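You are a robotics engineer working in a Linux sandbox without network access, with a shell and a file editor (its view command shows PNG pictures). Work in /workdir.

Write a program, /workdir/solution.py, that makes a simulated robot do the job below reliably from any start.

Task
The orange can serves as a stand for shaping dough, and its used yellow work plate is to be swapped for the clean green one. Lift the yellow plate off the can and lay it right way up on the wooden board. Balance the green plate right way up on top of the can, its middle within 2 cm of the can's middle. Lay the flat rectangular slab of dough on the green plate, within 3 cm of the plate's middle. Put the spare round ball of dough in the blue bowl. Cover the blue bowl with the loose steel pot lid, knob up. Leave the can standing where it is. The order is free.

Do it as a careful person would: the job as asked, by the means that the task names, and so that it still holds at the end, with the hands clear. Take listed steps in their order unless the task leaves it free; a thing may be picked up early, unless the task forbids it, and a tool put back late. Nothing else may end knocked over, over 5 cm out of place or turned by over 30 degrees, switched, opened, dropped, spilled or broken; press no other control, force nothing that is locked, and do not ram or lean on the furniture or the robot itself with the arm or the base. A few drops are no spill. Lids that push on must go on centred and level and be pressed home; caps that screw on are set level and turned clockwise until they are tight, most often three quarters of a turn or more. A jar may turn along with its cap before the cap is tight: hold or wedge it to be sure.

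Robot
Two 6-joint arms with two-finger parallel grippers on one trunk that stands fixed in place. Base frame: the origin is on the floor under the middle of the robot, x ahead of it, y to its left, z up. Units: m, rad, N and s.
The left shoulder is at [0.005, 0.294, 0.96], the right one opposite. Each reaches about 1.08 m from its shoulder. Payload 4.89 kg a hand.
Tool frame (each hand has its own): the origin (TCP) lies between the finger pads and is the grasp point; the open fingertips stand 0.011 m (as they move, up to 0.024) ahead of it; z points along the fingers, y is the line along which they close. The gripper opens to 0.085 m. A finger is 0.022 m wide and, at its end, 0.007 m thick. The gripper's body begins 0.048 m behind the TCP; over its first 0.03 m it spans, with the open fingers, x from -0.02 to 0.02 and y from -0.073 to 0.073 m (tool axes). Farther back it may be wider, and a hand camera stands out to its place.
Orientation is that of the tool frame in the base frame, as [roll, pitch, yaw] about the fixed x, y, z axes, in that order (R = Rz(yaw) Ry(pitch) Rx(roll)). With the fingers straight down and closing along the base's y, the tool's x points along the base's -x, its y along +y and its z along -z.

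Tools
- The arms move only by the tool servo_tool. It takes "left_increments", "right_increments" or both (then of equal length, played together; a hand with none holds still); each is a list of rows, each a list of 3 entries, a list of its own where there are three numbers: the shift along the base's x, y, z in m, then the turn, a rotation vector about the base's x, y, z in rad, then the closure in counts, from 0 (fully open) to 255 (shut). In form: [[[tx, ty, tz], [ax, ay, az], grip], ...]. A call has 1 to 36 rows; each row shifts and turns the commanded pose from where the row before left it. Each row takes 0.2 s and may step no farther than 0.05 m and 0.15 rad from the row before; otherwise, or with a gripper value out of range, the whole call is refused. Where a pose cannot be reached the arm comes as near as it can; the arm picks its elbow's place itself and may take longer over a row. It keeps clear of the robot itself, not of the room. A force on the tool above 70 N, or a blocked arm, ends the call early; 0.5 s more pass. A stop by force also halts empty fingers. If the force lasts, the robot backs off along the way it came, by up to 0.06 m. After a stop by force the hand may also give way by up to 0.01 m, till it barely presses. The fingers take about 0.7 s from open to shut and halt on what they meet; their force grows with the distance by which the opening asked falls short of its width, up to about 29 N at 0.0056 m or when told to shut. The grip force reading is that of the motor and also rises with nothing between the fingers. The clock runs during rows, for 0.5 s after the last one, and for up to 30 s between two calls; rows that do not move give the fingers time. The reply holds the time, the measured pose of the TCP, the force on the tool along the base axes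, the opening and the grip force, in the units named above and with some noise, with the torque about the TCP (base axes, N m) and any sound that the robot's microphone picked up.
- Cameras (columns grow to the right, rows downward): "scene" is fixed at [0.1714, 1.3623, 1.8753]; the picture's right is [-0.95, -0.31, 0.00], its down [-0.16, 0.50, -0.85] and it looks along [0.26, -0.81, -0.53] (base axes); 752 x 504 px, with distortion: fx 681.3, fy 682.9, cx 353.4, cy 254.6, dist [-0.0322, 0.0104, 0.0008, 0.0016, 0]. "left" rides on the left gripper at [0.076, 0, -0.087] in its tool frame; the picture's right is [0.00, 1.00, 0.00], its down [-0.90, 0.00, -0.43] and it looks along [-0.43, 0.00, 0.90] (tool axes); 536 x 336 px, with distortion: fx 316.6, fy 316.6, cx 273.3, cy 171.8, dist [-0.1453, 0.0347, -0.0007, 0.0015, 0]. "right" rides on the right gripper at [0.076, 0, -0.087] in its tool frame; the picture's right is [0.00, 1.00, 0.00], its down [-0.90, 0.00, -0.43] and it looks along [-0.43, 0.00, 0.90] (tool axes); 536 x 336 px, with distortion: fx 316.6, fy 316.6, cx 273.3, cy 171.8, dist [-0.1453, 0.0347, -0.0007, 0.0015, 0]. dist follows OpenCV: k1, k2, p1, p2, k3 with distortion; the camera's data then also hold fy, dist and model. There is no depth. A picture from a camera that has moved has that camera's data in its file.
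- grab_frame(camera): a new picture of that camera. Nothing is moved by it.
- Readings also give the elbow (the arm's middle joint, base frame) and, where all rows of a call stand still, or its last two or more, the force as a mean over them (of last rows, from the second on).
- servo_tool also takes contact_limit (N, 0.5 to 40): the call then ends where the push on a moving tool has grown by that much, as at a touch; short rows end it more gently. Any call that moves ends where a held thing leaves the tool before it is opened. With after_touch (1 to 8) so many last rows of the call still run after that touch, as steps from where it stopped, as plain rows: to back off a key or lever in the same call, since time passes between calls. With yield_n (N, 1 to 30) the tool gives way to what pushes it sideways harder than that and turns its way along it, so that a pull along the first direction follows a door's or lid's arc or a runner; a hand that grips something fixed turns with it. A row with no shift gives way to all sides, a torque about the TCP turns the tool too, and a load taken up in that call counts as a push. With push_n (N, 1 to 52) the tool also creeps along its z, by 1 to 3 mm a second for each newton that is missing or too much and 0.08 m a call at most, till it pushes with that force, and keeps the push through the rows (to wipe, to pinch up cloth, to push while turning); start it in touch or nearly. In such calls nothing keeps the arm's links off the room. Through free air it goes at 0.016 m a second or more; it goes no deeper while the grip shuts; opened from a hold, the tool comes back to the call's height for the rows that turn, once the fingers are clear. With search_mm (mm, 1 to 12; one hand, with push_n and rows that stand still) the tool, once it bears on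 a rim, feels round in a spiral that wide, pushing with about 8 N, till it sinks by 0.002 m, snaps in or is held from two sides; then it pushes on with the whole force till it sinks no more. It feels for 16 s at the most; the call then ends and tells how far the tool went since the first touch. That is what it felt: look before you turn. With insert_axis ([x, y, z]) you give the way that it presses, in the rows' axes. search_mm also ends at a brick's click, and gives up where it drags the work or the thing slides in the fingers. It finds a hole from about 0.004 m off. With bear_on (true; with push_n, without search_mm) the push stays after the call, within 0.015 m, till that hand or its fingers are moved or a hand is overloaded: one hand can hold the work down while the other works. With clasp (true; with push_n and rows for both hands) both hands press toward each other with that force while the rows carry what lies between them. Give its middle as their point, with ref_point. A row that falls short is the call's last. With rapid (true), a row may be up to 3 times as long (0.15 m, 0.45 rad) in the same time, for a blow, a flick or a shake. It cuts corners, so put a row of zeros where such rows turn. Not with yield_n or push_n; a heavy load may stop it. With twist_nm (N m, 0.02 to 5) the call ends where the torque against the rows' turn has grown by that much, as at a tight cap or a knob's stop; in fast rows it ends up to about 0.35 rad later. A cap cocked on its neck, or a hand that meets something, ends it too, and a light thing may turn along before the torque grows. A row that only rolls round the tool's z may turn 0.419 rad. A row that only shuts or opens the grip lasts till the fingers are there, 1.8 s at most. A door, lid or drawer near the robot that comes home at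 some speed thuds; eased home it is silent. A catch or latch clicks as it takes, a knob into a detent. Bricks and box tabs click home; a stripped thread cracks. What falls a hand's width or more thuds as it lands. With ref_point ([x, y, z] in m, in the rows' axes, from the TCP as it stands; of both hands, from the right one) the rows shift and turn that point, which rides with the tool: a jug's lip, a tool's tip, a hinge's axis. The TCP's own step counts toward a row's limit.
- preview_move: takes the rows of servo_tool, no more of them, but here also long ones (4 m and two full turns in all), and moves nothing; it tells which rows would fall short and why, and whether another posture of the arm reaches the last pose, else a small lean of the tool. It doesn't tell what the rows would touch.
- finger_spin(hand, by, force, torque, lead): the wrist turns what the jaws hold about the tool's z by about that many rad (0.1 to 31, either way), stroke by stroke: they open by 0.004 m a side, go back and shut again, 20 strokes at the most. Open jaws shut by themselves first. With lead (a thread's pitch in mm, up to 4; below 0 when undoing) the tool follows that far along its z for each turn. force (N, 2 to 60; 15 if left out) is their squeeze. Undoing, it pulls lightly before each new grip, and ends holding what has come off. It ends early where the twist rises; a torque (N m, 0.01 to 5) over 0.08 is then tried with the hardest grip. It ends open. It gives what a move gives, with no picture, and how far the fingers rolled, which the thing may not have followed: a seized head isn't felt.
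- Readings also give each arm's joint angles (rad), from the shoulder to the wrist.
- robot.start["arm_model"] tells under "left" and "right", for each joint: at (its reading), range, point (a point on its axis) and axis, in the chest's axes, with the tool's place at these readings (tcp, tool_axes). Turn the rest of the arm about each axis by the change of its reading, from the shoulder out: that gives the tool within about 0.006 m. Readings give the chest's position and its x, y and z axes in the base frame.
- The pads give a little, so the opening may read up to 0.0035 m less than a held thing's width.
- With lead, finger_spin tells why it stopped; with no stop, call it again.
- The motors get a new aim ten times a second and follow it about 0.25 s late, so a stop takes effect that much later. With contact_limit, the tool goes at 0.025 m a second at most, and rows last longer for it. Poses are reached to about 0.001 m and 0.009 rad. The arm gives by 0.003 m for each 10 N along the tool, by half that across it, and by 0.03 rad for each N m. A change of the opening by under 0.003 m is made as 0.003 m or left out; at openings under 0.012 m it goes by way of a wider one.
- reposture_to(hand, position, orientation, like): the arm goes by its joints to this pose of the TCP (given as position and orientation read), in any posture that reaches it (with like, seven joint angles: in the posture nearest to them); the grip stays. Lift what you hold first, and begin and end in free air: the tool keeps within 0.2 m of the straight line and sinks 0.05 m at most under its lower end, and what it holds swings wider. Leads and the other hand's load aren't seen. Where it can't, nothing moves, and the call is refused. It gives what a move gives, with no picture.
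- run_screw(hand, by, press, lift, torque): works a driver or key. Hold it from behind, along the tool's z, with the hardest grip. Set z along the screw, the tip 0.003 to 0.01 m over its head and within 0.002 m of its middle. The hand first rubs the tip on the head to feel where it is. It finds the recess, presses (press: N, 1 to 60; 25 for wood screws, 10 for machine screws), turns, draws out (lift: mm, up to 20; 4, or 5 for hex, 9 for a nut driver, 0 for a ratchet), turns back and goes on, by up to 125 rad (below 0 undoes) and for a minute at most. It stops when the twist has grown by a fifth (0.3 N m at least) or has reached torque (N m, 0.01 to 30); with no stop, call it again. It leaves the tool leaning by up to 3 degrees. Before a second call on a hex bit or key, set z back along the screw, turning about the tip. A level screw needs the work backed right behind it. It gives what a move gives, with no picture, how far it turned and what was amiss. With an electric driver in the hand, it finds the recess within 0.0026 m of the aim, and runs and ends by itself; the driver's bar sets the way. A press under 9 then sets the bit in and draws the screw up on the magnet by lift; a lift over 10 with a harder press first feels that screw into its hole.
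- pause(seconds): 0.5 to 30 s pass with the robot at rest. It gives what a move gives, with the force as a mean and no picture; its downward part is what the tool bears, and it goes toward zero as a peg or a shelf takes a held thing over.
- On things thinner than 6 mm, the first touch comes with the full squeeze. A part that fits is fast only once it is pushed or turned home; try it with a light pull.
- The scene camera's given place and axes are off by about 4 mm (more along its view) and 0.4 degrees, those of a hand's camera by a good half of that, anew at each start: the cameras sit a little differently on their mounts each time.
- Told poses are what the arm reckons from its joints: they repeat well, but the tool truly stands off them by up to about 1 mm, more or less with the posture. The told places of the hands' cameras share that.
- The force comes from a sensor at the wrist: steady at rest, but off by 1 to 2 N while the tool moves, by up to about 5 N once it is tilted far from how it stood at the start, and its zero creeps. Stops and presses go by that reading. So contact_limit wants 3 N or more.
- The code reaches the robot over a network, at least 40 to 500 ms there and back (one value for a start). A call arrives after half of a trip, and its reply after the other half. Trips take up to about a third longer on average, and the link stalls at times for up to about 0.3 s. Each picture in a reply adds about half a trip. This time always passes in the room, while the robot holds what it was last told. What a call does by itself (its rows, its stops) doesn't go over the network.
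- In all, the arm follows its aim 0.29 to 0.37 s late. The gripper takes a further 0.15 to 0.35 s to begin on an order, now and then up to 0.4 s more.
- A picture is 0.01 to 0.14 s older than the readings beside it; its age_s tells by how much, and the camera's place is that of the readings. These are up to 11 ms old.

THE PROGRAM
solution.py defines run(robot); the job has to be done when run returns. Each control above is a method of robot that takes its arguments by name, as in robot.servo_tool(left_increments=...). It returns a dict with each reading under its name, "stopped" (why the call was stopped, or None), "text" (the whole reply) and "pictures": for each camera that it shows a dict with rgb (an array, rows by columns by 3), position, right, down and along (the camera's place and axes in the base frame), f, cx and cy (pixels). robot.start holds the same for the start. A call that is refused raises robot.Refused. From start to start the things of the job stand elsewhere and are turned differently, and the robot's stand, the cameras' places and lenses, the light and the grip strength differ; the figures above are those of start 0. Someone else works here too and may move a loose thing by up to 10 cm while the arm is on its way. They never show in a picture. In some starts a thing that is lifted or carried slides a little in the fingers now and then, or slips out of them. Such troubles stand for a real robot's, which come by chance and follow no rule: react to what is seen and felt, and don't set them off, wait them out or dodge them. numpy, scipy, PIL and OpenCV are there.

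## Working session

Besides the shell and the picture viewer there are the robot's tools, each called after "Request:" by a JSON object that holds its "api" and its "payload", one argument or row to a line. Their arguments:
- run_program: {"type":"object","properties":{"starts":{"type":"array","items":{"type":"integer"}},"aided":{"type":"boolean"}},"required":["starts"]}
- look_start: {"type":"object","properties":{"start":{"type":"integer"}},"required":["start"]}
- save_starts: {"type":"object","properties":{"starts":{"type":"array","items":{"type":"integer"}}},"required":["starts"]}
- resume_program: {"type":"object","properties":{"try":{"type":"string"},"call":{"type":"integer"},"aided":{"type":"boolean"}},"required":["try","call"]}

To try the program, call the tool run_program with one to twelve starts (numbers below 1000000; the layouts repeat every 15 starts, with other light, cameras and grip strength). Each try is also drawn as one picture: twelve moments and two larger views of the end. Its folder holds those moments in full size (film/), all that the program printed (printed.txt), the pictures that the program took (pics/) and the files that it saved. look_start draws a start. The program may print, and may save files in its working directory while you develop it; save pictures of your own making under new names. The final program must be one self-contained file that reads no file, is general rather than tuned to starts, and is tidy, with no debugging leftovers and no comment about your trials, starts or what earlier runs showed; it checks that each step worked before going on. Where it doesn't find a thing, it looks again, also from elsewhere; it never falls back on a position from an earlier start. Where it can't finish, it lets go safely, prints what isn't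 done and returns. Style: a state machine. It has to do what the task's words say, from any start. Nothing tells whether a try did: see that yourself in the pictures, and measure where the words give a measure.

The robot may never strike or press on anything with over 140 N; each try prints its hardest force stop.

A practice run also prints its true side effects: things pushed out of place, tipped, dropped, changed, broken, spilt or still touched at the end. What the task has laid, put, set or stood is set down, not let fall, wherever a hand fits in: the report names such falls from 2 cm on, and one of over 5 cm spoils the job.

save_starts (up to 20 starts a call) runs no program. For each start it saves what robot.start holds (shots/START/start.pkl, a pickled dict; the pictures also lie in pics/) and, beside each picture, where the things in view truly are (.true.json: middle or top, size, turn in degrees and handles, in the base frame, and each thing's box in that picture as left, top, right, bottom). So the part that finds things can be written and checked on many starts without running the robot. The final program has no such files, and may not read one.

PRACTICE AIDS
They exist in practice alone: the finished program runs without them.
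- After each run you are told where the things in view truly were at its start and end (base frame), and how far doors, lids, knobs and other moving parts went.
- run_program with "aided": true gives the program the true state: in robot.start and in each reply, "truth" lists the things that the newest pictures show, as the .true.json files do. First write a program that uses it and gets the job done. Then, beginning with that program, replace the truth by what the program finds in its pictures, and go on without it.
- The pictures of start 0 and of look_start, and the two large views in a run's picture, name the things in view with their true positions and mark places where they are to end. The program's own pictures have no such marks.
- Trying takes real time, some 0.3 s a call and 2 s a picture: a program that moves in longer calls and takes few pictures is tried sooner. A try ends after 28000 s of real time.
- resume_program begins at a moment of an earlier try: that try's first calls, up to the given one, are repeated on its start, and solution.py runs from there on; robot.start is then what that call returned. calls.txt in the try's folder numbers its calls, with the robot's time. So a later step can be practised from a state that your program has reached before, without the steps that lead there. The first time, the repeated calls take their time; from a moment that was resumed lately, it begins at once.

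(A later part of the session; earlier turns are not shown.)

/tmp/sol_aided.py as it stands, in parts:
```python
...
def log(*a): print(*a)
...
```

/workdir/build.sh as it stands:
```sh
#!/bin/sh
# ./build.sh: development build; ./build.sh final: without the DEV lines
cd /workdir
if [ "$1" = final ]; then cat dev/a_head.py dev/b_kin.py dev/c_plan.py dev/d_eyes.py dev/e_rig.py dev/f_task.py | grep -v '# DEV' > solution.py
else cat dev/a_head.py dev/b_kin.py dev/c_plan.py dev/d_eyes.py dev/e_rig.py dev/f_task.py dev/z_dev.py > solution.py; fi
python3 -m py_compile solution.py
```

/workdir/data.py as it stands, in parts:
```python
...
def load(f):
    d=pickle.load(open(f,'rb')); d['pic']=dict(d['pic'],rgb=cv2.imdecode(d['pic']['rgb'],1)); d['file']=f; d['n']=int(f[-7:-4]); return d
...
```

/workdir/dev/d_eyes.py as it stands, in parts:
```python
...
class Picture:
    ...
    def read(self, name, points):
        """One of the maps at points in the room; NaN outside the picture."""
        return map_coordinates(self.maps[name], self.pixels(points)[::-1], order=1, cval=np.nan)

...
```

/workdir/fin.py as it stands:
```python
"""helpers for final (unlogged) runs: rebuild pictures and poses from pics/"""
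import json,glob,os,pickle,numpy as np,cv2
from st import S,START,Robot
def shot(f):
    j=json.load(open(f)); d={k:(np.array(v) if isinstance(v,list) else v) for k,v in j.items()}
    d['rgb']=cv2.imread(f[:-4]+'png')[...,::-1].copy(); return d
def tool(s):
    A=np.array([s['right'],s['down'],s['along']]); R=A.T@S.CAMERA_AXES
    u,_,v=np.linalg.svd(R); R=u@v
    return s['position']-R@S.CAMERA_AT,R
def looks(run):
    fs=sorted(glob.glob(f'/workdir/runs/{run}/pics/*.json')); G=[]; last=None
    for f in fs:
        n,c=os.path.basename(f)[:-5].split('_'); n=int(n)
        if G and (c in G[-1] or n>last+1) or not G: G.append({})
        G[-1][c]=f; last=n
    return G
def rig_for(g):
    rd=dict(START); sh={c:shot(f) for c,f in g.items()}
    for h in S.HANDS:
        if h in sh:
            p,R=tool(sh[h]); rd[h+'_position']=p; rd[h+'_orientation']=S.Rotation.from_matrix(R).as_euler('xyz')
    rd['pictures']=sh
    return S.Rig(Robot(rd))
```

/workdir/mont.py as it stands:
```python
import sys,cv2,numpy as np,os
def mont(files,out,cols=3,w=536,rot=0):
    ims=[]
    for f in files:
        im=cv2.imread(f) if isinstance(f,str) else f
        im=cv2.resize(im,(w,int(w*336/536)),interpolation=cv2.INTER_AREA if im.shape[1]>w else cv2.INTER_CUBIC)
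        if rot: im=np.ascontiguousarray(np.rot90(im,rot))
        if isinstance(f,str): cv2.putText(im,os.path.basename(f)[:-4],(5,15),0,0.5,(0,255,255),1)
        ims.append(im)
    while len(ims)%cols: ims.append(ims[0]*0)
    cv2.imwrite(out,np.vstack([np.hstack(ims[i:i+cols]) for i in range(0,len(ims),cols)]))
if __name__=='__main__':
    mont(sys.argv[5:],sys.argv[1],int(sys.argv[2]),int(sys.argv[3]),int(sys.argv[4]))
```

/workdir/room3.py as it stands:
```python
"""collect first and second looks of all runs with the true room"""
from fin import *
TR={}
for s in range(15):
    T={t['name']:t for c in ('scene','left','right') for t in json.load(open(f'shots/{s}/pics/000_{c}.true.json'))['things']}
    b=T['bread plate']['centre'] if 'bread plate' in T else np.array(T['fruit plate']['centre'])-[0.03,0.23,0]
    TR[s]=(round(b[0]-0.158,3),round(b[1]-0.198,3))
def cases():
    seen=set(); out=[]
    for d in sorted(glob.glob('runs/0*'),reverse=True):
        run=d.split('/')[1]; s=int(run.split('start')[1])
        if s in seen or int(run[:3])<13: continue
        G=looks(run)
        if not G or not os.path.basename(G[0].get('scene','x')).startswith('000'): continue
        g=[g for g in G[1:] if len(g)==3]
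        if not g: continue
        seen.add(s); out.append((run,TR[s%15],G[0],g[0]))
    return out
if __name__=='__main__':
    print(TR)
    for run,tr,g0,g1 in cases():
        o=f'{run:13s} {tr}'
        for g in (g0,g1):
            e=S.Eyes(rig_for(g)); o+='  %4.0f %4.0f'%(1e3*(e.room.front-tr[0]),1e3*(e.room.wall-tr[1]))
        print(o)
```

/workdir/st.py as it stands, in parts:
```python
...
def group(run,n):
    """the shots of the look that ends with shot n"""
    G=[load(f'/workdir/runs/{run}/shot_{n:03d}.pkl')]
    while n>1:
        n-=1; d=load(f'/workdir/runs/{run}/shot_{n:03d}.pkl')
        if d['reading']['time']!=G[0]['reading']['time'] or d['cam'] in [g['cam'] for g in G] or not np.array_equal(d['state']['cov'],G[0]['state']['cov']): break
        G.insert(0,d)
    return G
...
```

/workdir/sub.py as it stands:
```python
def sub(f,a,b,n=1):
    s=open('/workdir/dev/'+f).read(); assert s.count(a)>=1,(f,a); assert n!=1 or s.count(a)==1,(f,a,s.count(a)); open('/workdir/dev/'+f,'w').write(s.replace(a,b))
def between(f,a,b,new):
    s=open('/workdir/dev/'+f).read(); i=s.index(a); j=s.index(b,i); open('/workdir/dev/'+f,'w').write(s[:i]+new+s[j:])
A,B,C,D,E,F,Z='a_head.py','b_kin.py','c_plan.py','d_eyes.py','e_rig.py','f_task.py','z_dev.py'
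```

View /workdir/view/f2.png

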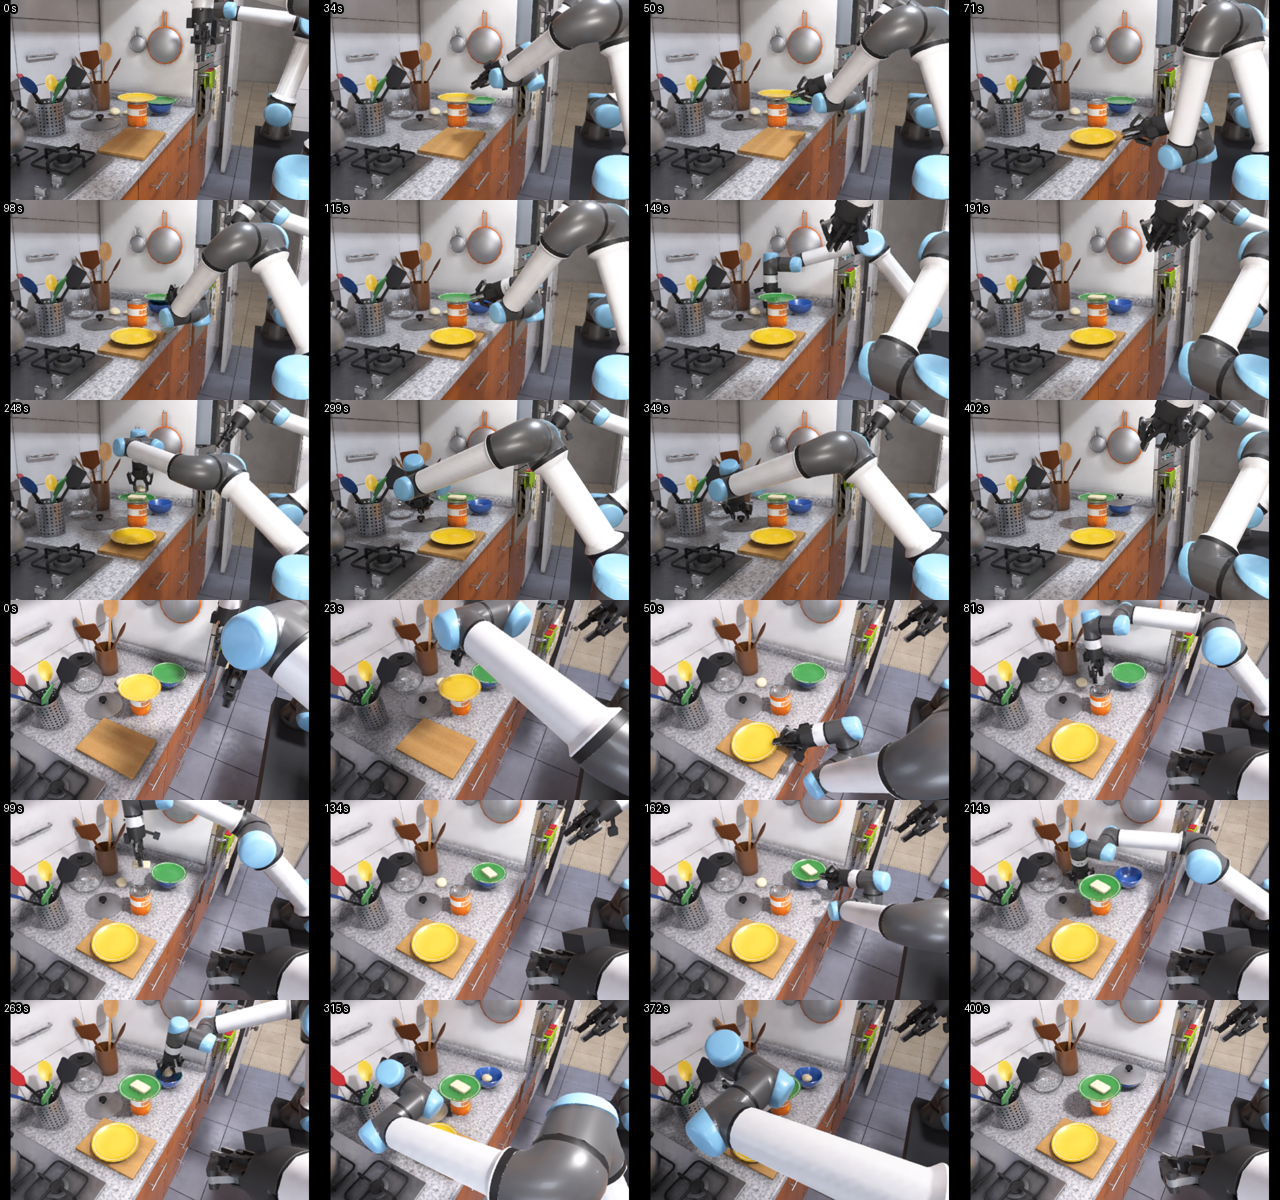

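```bash
cd /workdir && sed -i "s/open(D/open('dev\/'+D/g; s/open(F/open('dev\/'+F/g" ed37.py && python3 ed37.py && ./build.sh final && awk 'length>120' solution.py | wc -l && python3 room3.py | awk 'NR>1 && ($4^2>400||$5^2>400||$6^2>36||$7^2>36) {print} END{print NR}'
```

```text
0
036_start411  (0.542, -0.398)     6   -4    -8    0
036_start406  (0.492, -0.398)     4  -52     0    0
035_start308  (0.542, -0.448)     0  -32     0   -2
035_start301  (0.492, -0.398)     0   12     0   10
030_start107  (0.542, -0.448)     2    4    -8    0
015_start5    (0.442, -0.498)     0 -252     0    0
64
```

```bash
cd /workdir && cat > poses.py <<'E'
from fin import *
import sys
run,hand,t0,t1=sys.argv[1],sys.argv[2],float(sys.argv[3]),float(sys.argv[4])
calls=[l.split() for l in open(f'runs/{run}/calls.txt')]
fs=sorted(glob.glob(f'runs/{run}/pics/*.json')); gr=[c for c in calls if c[3]=='grab_frame']
for f,c in zip(fs[-len(gr):],gr):
    if t0<float(c[1])<t1 and hand in f:
        p,R=tool(shot(f)); print(c[0],c[1],os.path.basename(f)[:-5],p.round(3),'y',R[:,1].round(2),'z',R[:,2].round(2))
E
python3 poses.py 036_start404 left 285 385; python3 poses.py 036_start407 left 290 385; grep -B12 -A3 SETBACK runs/035_start301/log.txt | cut -c1-170
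```

```text
142 286.3 172_left [0.84  0.048 0.946] y [-0.9  -0.44  0.01] z [ 0.25 -0.53 -0.81]
146 292.4 176_left [0.833 0.055 0.963] y [-0.9  -0.44  0.01] z [ 0.25 -0.53 -0.81]
150 298.3 181_left [0.811 0.081 0.985] y [-0.9  -0.44  0.01] z [ 0.25 -0.53 -0.81]
156 312.5 187_left [0.344 0.331 1.289] y [ 0.77  0.64 -0.  ] z [ 0.44 -0.53 -0.72]
160 321.6 191_left [0.767 0.064 1.081] y [ 0.08 -1.    0.06] z [ 0.34 -0.03 -0.94]
165 343.2 197_left [0.819 0.088 0.99 ] y [-0.95 -0.31  0.  ] z [ 0.15 -0.47 -0.87]
169 349.0 201_left [0.829 0.062 0.948] y [-0.95 -0.3   0.  ] z [ 0.15 -0.48 -0.87]
173 354.4 206_left [0.829 0.062 0.965] y [-0.95 -0.3   0.  ] z [ 0.15 -0.48 -0.87]
176 360.8 209_left [0.788 0.152 1.075] y [-0.95 -0.3   0.  ] z [ 0.15 -0.48 -0.87]
179 365.6 212_left [0.69  0.171 1.139] y [-0.76 -0.65  0.  ] z [ 0.32 -0.38 -0.86]
182 370.1 216_left [0.648 0.005 1.145] y [-0.89 -0.45 -0.01] z [ 0.23 -0.45 -0.86]
185 374.7 219_left [ 0.607 -0.163  1.151] y [-0.98 -0.22 -0.  ] z [ 0.11 -0.5  -0.86]
188 379.3 222_left [ 0.65  -0.243  1.035] y [-0.99 -0.14 -0.  ] z [ 0.07 -0.5  -0.86]
172 300.9 200_left [0.881 0.076 0.985] y [-0.92 -0.38 -0.  ] z [ 0.23 -0.56 -0.8 ]
176 305.1 204_left [0.892 0.049 0.946] y [-0.92 -0.39 -0.  ] z [ 0.24 -0.55 -0.8 ]
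180 309.3 208_left [0.888 0.046 0.963] y [-0.92 -0.39 -0.  ] z [ 0.24 -0.55 -0.8 ]
183 311.6 211_left [0.885 0.051 0.981] y [-0.92 -0.39 -0.  ] z [ 0.24 -0.55 -0.8 ]
187 316.7 216_left [0.845 0.099 1.036] y [-0.92 -0.39 -0.  ] z [ 0.24 -0.55 -0.8 ]
193 328.1 222_left [0.35  0.335 1.292] y [ 0.73  0.68 -0.  ] z [ 0.48 -0.52 -0.71]
197 336.4 226_left [0.799 0.059 1.081] y [ 0.08 -0.99  0.06] z [ 0.34 -0.03 -0.94]
202 354.1 232_left [0.854 0.095 0.99 ] y [-0.99  0.11  0.  ] z [-0.06 -0.5  -0.86]
206 358.7 236_left [0.85  0.071 0.949] y [-0.99  0.11  0.  ] z [-0.06 -0.5  -0.87]
210 362.8 240_left [0.85  0.071 0.965] y [-0.99  0.11 -0.  ] z [-0.05 -0.5  -0.87]
213 367.9 243_left [0.826 0.153 1.078] y [-0.98 -0.17  0.  ] z [ 0.09 -0.49 -0.87]
216 372.0 247_left [0.739 0.158 1.139] y [-0.87 -0.5   0.01] z [ 0.25 -0.45 -0.85]
219 375.7 250_left [ 0.699 -0.004  1.143] y [-0.97 -0.23 -0.  ] z [ 0.13 -0.54 -0.83]
222 379.2 253_left [ 0.659 -0.168  1.148] y [-1.    0.05  0.01] z [-0.03 -0.6  -0.8 ]
225 382.6 256_left [ 0.703 -0.24   1.031] y [-0.99  0.13  0.01] z [-0.09 -0.6  -0.8 ]
  look 48 lr 0.1s yel:2+ gre:1+ can:1+ bow:4+ boa:2+ lid:1+ bal:2+ sla:1+
    closed 0.0032 19.7
STATE lift ('green', 'right') 146.0
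  lift [0. 0. 0.] [0.0403 0.0403]
  look 50 lr 0.1s yel:2+ gre:5+h(7) can:1+ bow:4+ boa:2+ lid:1+ bal:2+ sla:3+h(7)
  hold green [0.0012 0.0069 0.1008] tilt 6.0 seen True w 0.0041 ff 20.8
STATE choose ('green', 'right') 147.9
STATE carry ('green', 'right') 147.9
    rrt 0
  travel right [ 0.597 -0.021  1.062] legs [(39, 0.0056), (19, 0.0249)]
  look 52 lr 1.5s yel:2+ gre:111?h(61) can:1+ bow:3+ boa:2+ lid:1+ bal:2? sla:116.h(61)
  hold green [0.0012 0.0069 0.1008] tilt 1.7 seen False w 0.0056 ff 22.7
SETBACK in carry: stopped in row 1 (right hand): the held thing left the tool; the commanded pose is now the measured one
STATE recover ('green', 'right') 154.8
  look 55 lrs 0.3s yel:1+ gre:193?h(0) can:1+ bow:1+ boa:2+ lid:0+ bal:2+ sla:196.h(8)
  hold green [0.0012 0.0069 0.1008] seen False w 0.0 ff 18.2
```

```bash
cd /workdir && A=runs/036_start404/pics; B=runs/036_start407/pics; python3 mont.py view/m.png 3 430 0 $A/172_left.png $A/176_left.png $A/181_left.png $A/177_right.png $A/182_right.png $A/183_scene.png $B/208_left.png $B/211_left.png $B/216_left.png $B/212_right.png $B/217_right.png $B/218_scene.png; sed -n 140,152p runs/036_start404/calls.txt | tr '\n' ';'; sed -n 178,190p runs/036_start407/calls.txt | tr '\n' ';'
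```

```text
140 282.5 s servo_tool;141 285.7 s servo_tool;142 286.3 s grab_frame;143 287.0 s grab_frame;144 289.8 s servo_tool;145 292.0 s servo_tool;146 292.4 s grab_frame;147 293.0 s grab_frame;148 296.5 s servo_tool;149 297.9 s pause;150 298.3 s grab_frame;151 298.9 s grab_frame;152 299.5 s grab_frame;178 307.4 s servo_tool;179 309.1 s servo_tool;180 309.3 s grab_frame;181 309.5 s grab_frame;182 311.5 s servo_tool;183 311.6 s grab_frame;184 311.8 s grab_frame;185 315.4 s servo_tool;186 316.6 s pause;187 316.7 s grab_frame;188 316.9 s grab_frame;189 317.1 s grab_frame;190 319.1 s servo_tool;
```

View /workdir/view/m.png

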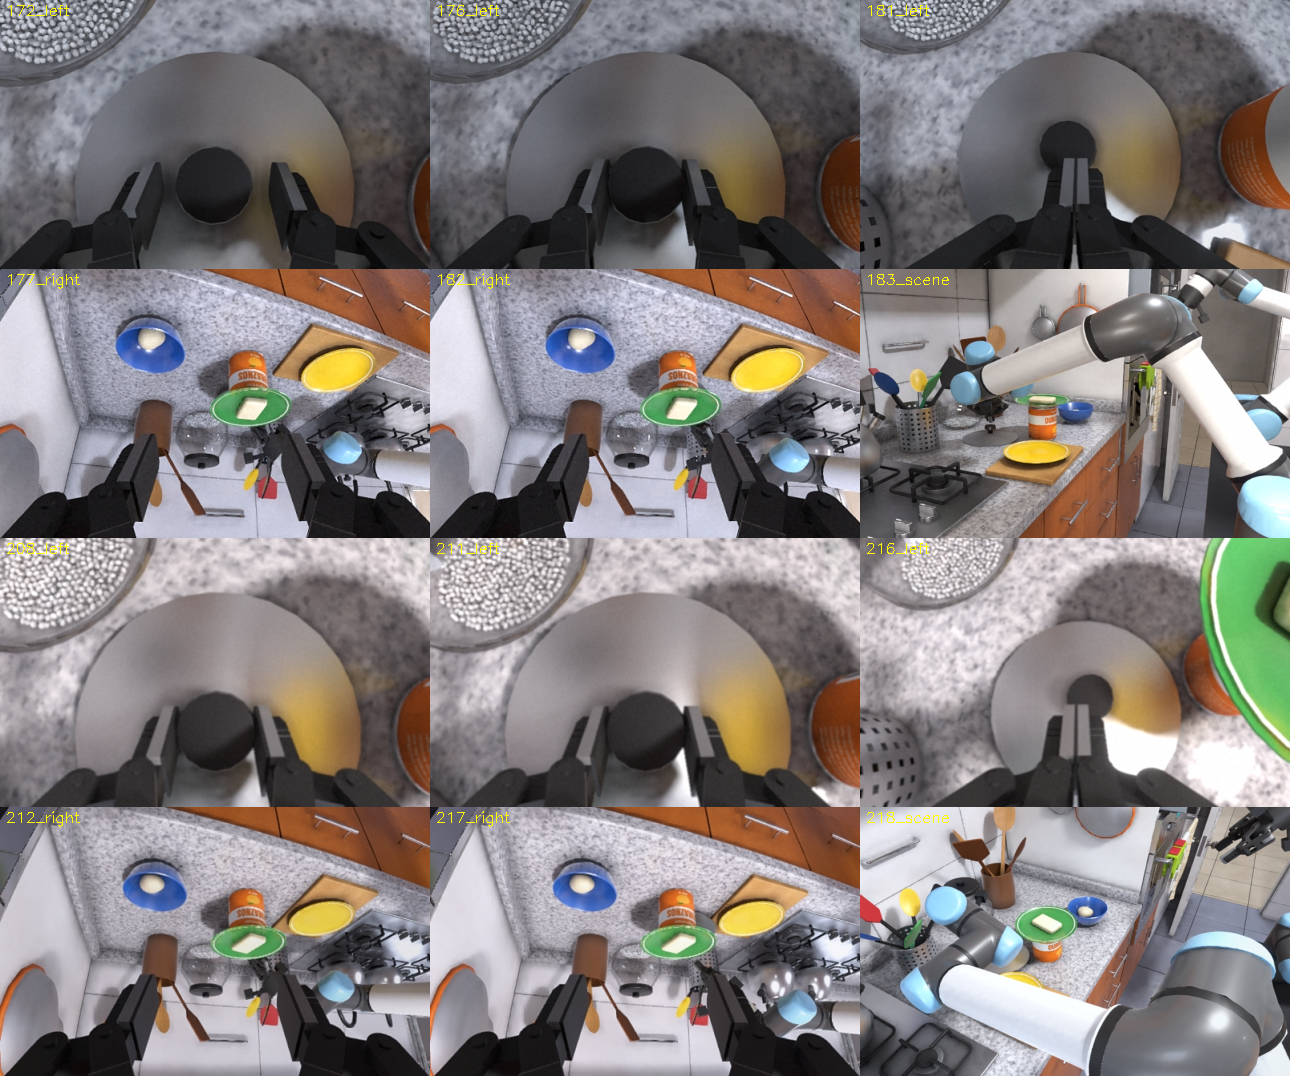

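```bash
cd /workdir && python3 - <<'E'
import glob,re,numpy as np,collections
R=collections.defaultdict(list)
for f in sorted(glob.glob('runs/0*/log.txt')):
    run=f.split('/')[1]
    if int(run[:3])<14: continue
    L=open(f).read().split('\n'); lean=None; cur=None
    for l in L:
        m=re.match(r'\s+plan lid (\w+).* z \[(.*?)\]',l)
        if m: z=np.array(m.group(2).split(),float); lean=round(np.degrees(np.arctan2(np.hypot(z[0],z[1]),-z[2]))/7.5)*7.5
        if l.startswith("STATE lift ('lid'") and cur is None: cur=lean
        if cur is not None and l.startswith('SETBACK') and ('left the tool' in l or 'slipped' in l): R[cur].append('SLIP:'+run); cur=None
        if cur is not None and l.startswith("STATE release ('lid'"): R[cur].append('ok'); cur=None
for k in sorted(R): print(k,R[k].count('ok'),[r for r in R[k] if r!='ok'])
E
python3 - <<'E'
import sys; sys.path.insert(0,'/workdir')
from fin import *
# lid grasps in the unlogged runs: the tool low at the lid's first place
for d in sorted(glob.glob('/workdir/runs/03[26]_*')):
    run=os.path.basename(d); o=[]
    for f in sorted(glob.glob(d+'/pics/*.json')):
        if 'scene' in f: continue
        j=json.load(open(f)); p,R=tool({k:np.array(j[k]) for k in('right','down','along','position')})
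        if 0.935<p[2]<0.955 and p[0]>0.7 and p[1]>-0.03 and R[2,2]<-0.7 and int(os.path.basename(f)[:3])>120: o.append(round(np.degrees(np.arccos(-R[2,2]))))
    print(run[4:],o,end='; ')
E
```

```text
0.0 5 []
7.5 26 ['SLIP:021_start4']
15.0 4 ['SLIP:031_start36', 'SLIP:031_start36', 'SLIP:031_start36']
30.0 8 []
37.5 12 []
45.0 1 []
start201 [30]; start202 [38]; start203 [30, 30]; start204 [7]; start205 [15]; start206 [7]; start207 [0, 0]; start208 [7]; start209 [37]; start210 [0]; start401 [8]; start402 [0, 0]; start403 [8]; start404 [36, 30]; start405 [0]; start406 []; start407 [37, 30]; start408 [30]; start409 [8]; start410 [7]; start411 [37]; start412 [38]; 
```

```bash
cd /workdir && ./build.sh final && cp solution.py sol_final_037.py && rm -rf dev_bak5 && cp -r dev dev_bak5 && grep -c DEV solution.py; grep -n -A26 'def begin' solution.py
```

```text
0
1838:    def begin(self):
1839-        self.eyes.update()
1840-        return self.measure
1841-
1842-    def measure(self):
1843-        """Overlooks the counter, aiming anew each time, till the room is firmly where it was expected."""
1844-        if not self.glances:
1845-            return None
1846-        expected = self.eyes.room
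1847-        self.survey(self.glances.pop(0))
1848-        room = self.eyes.room = measure_room(self.eyes.pictures)
1849-        self.measured = room.firm and flat_distance(room.corner, expected.corner) < 0.03
1850-        return self.choose if self.measured else self.measure
1851-
1852-    def survey(self, aside=0.0):
1853-        """Draws both hands back and looks with all cameras."""
1854-        for hand in HANDS:
1855-            self.rest(hand, aside)
1856-        self.eyes.look(*MOUNTS)
1857-        return self.choose if self.measured else self.measure
1858-
1859-    def choose(self):
1860-        """Looks for what is missing, goes on with what is held, or picks the next step that can be done."""
1861-        giving_up = self.setbacks >= MOST_SETBACKS
1862-        if self.is_done("slab") or self.tries["slab"] >= MOST_TRIES:
1863-            self.supports["green"] = "can"
1864-        waiting = [name for name in STEPS if not self.is_done(name) and self.tries[name] < MOST_TRIES]
```

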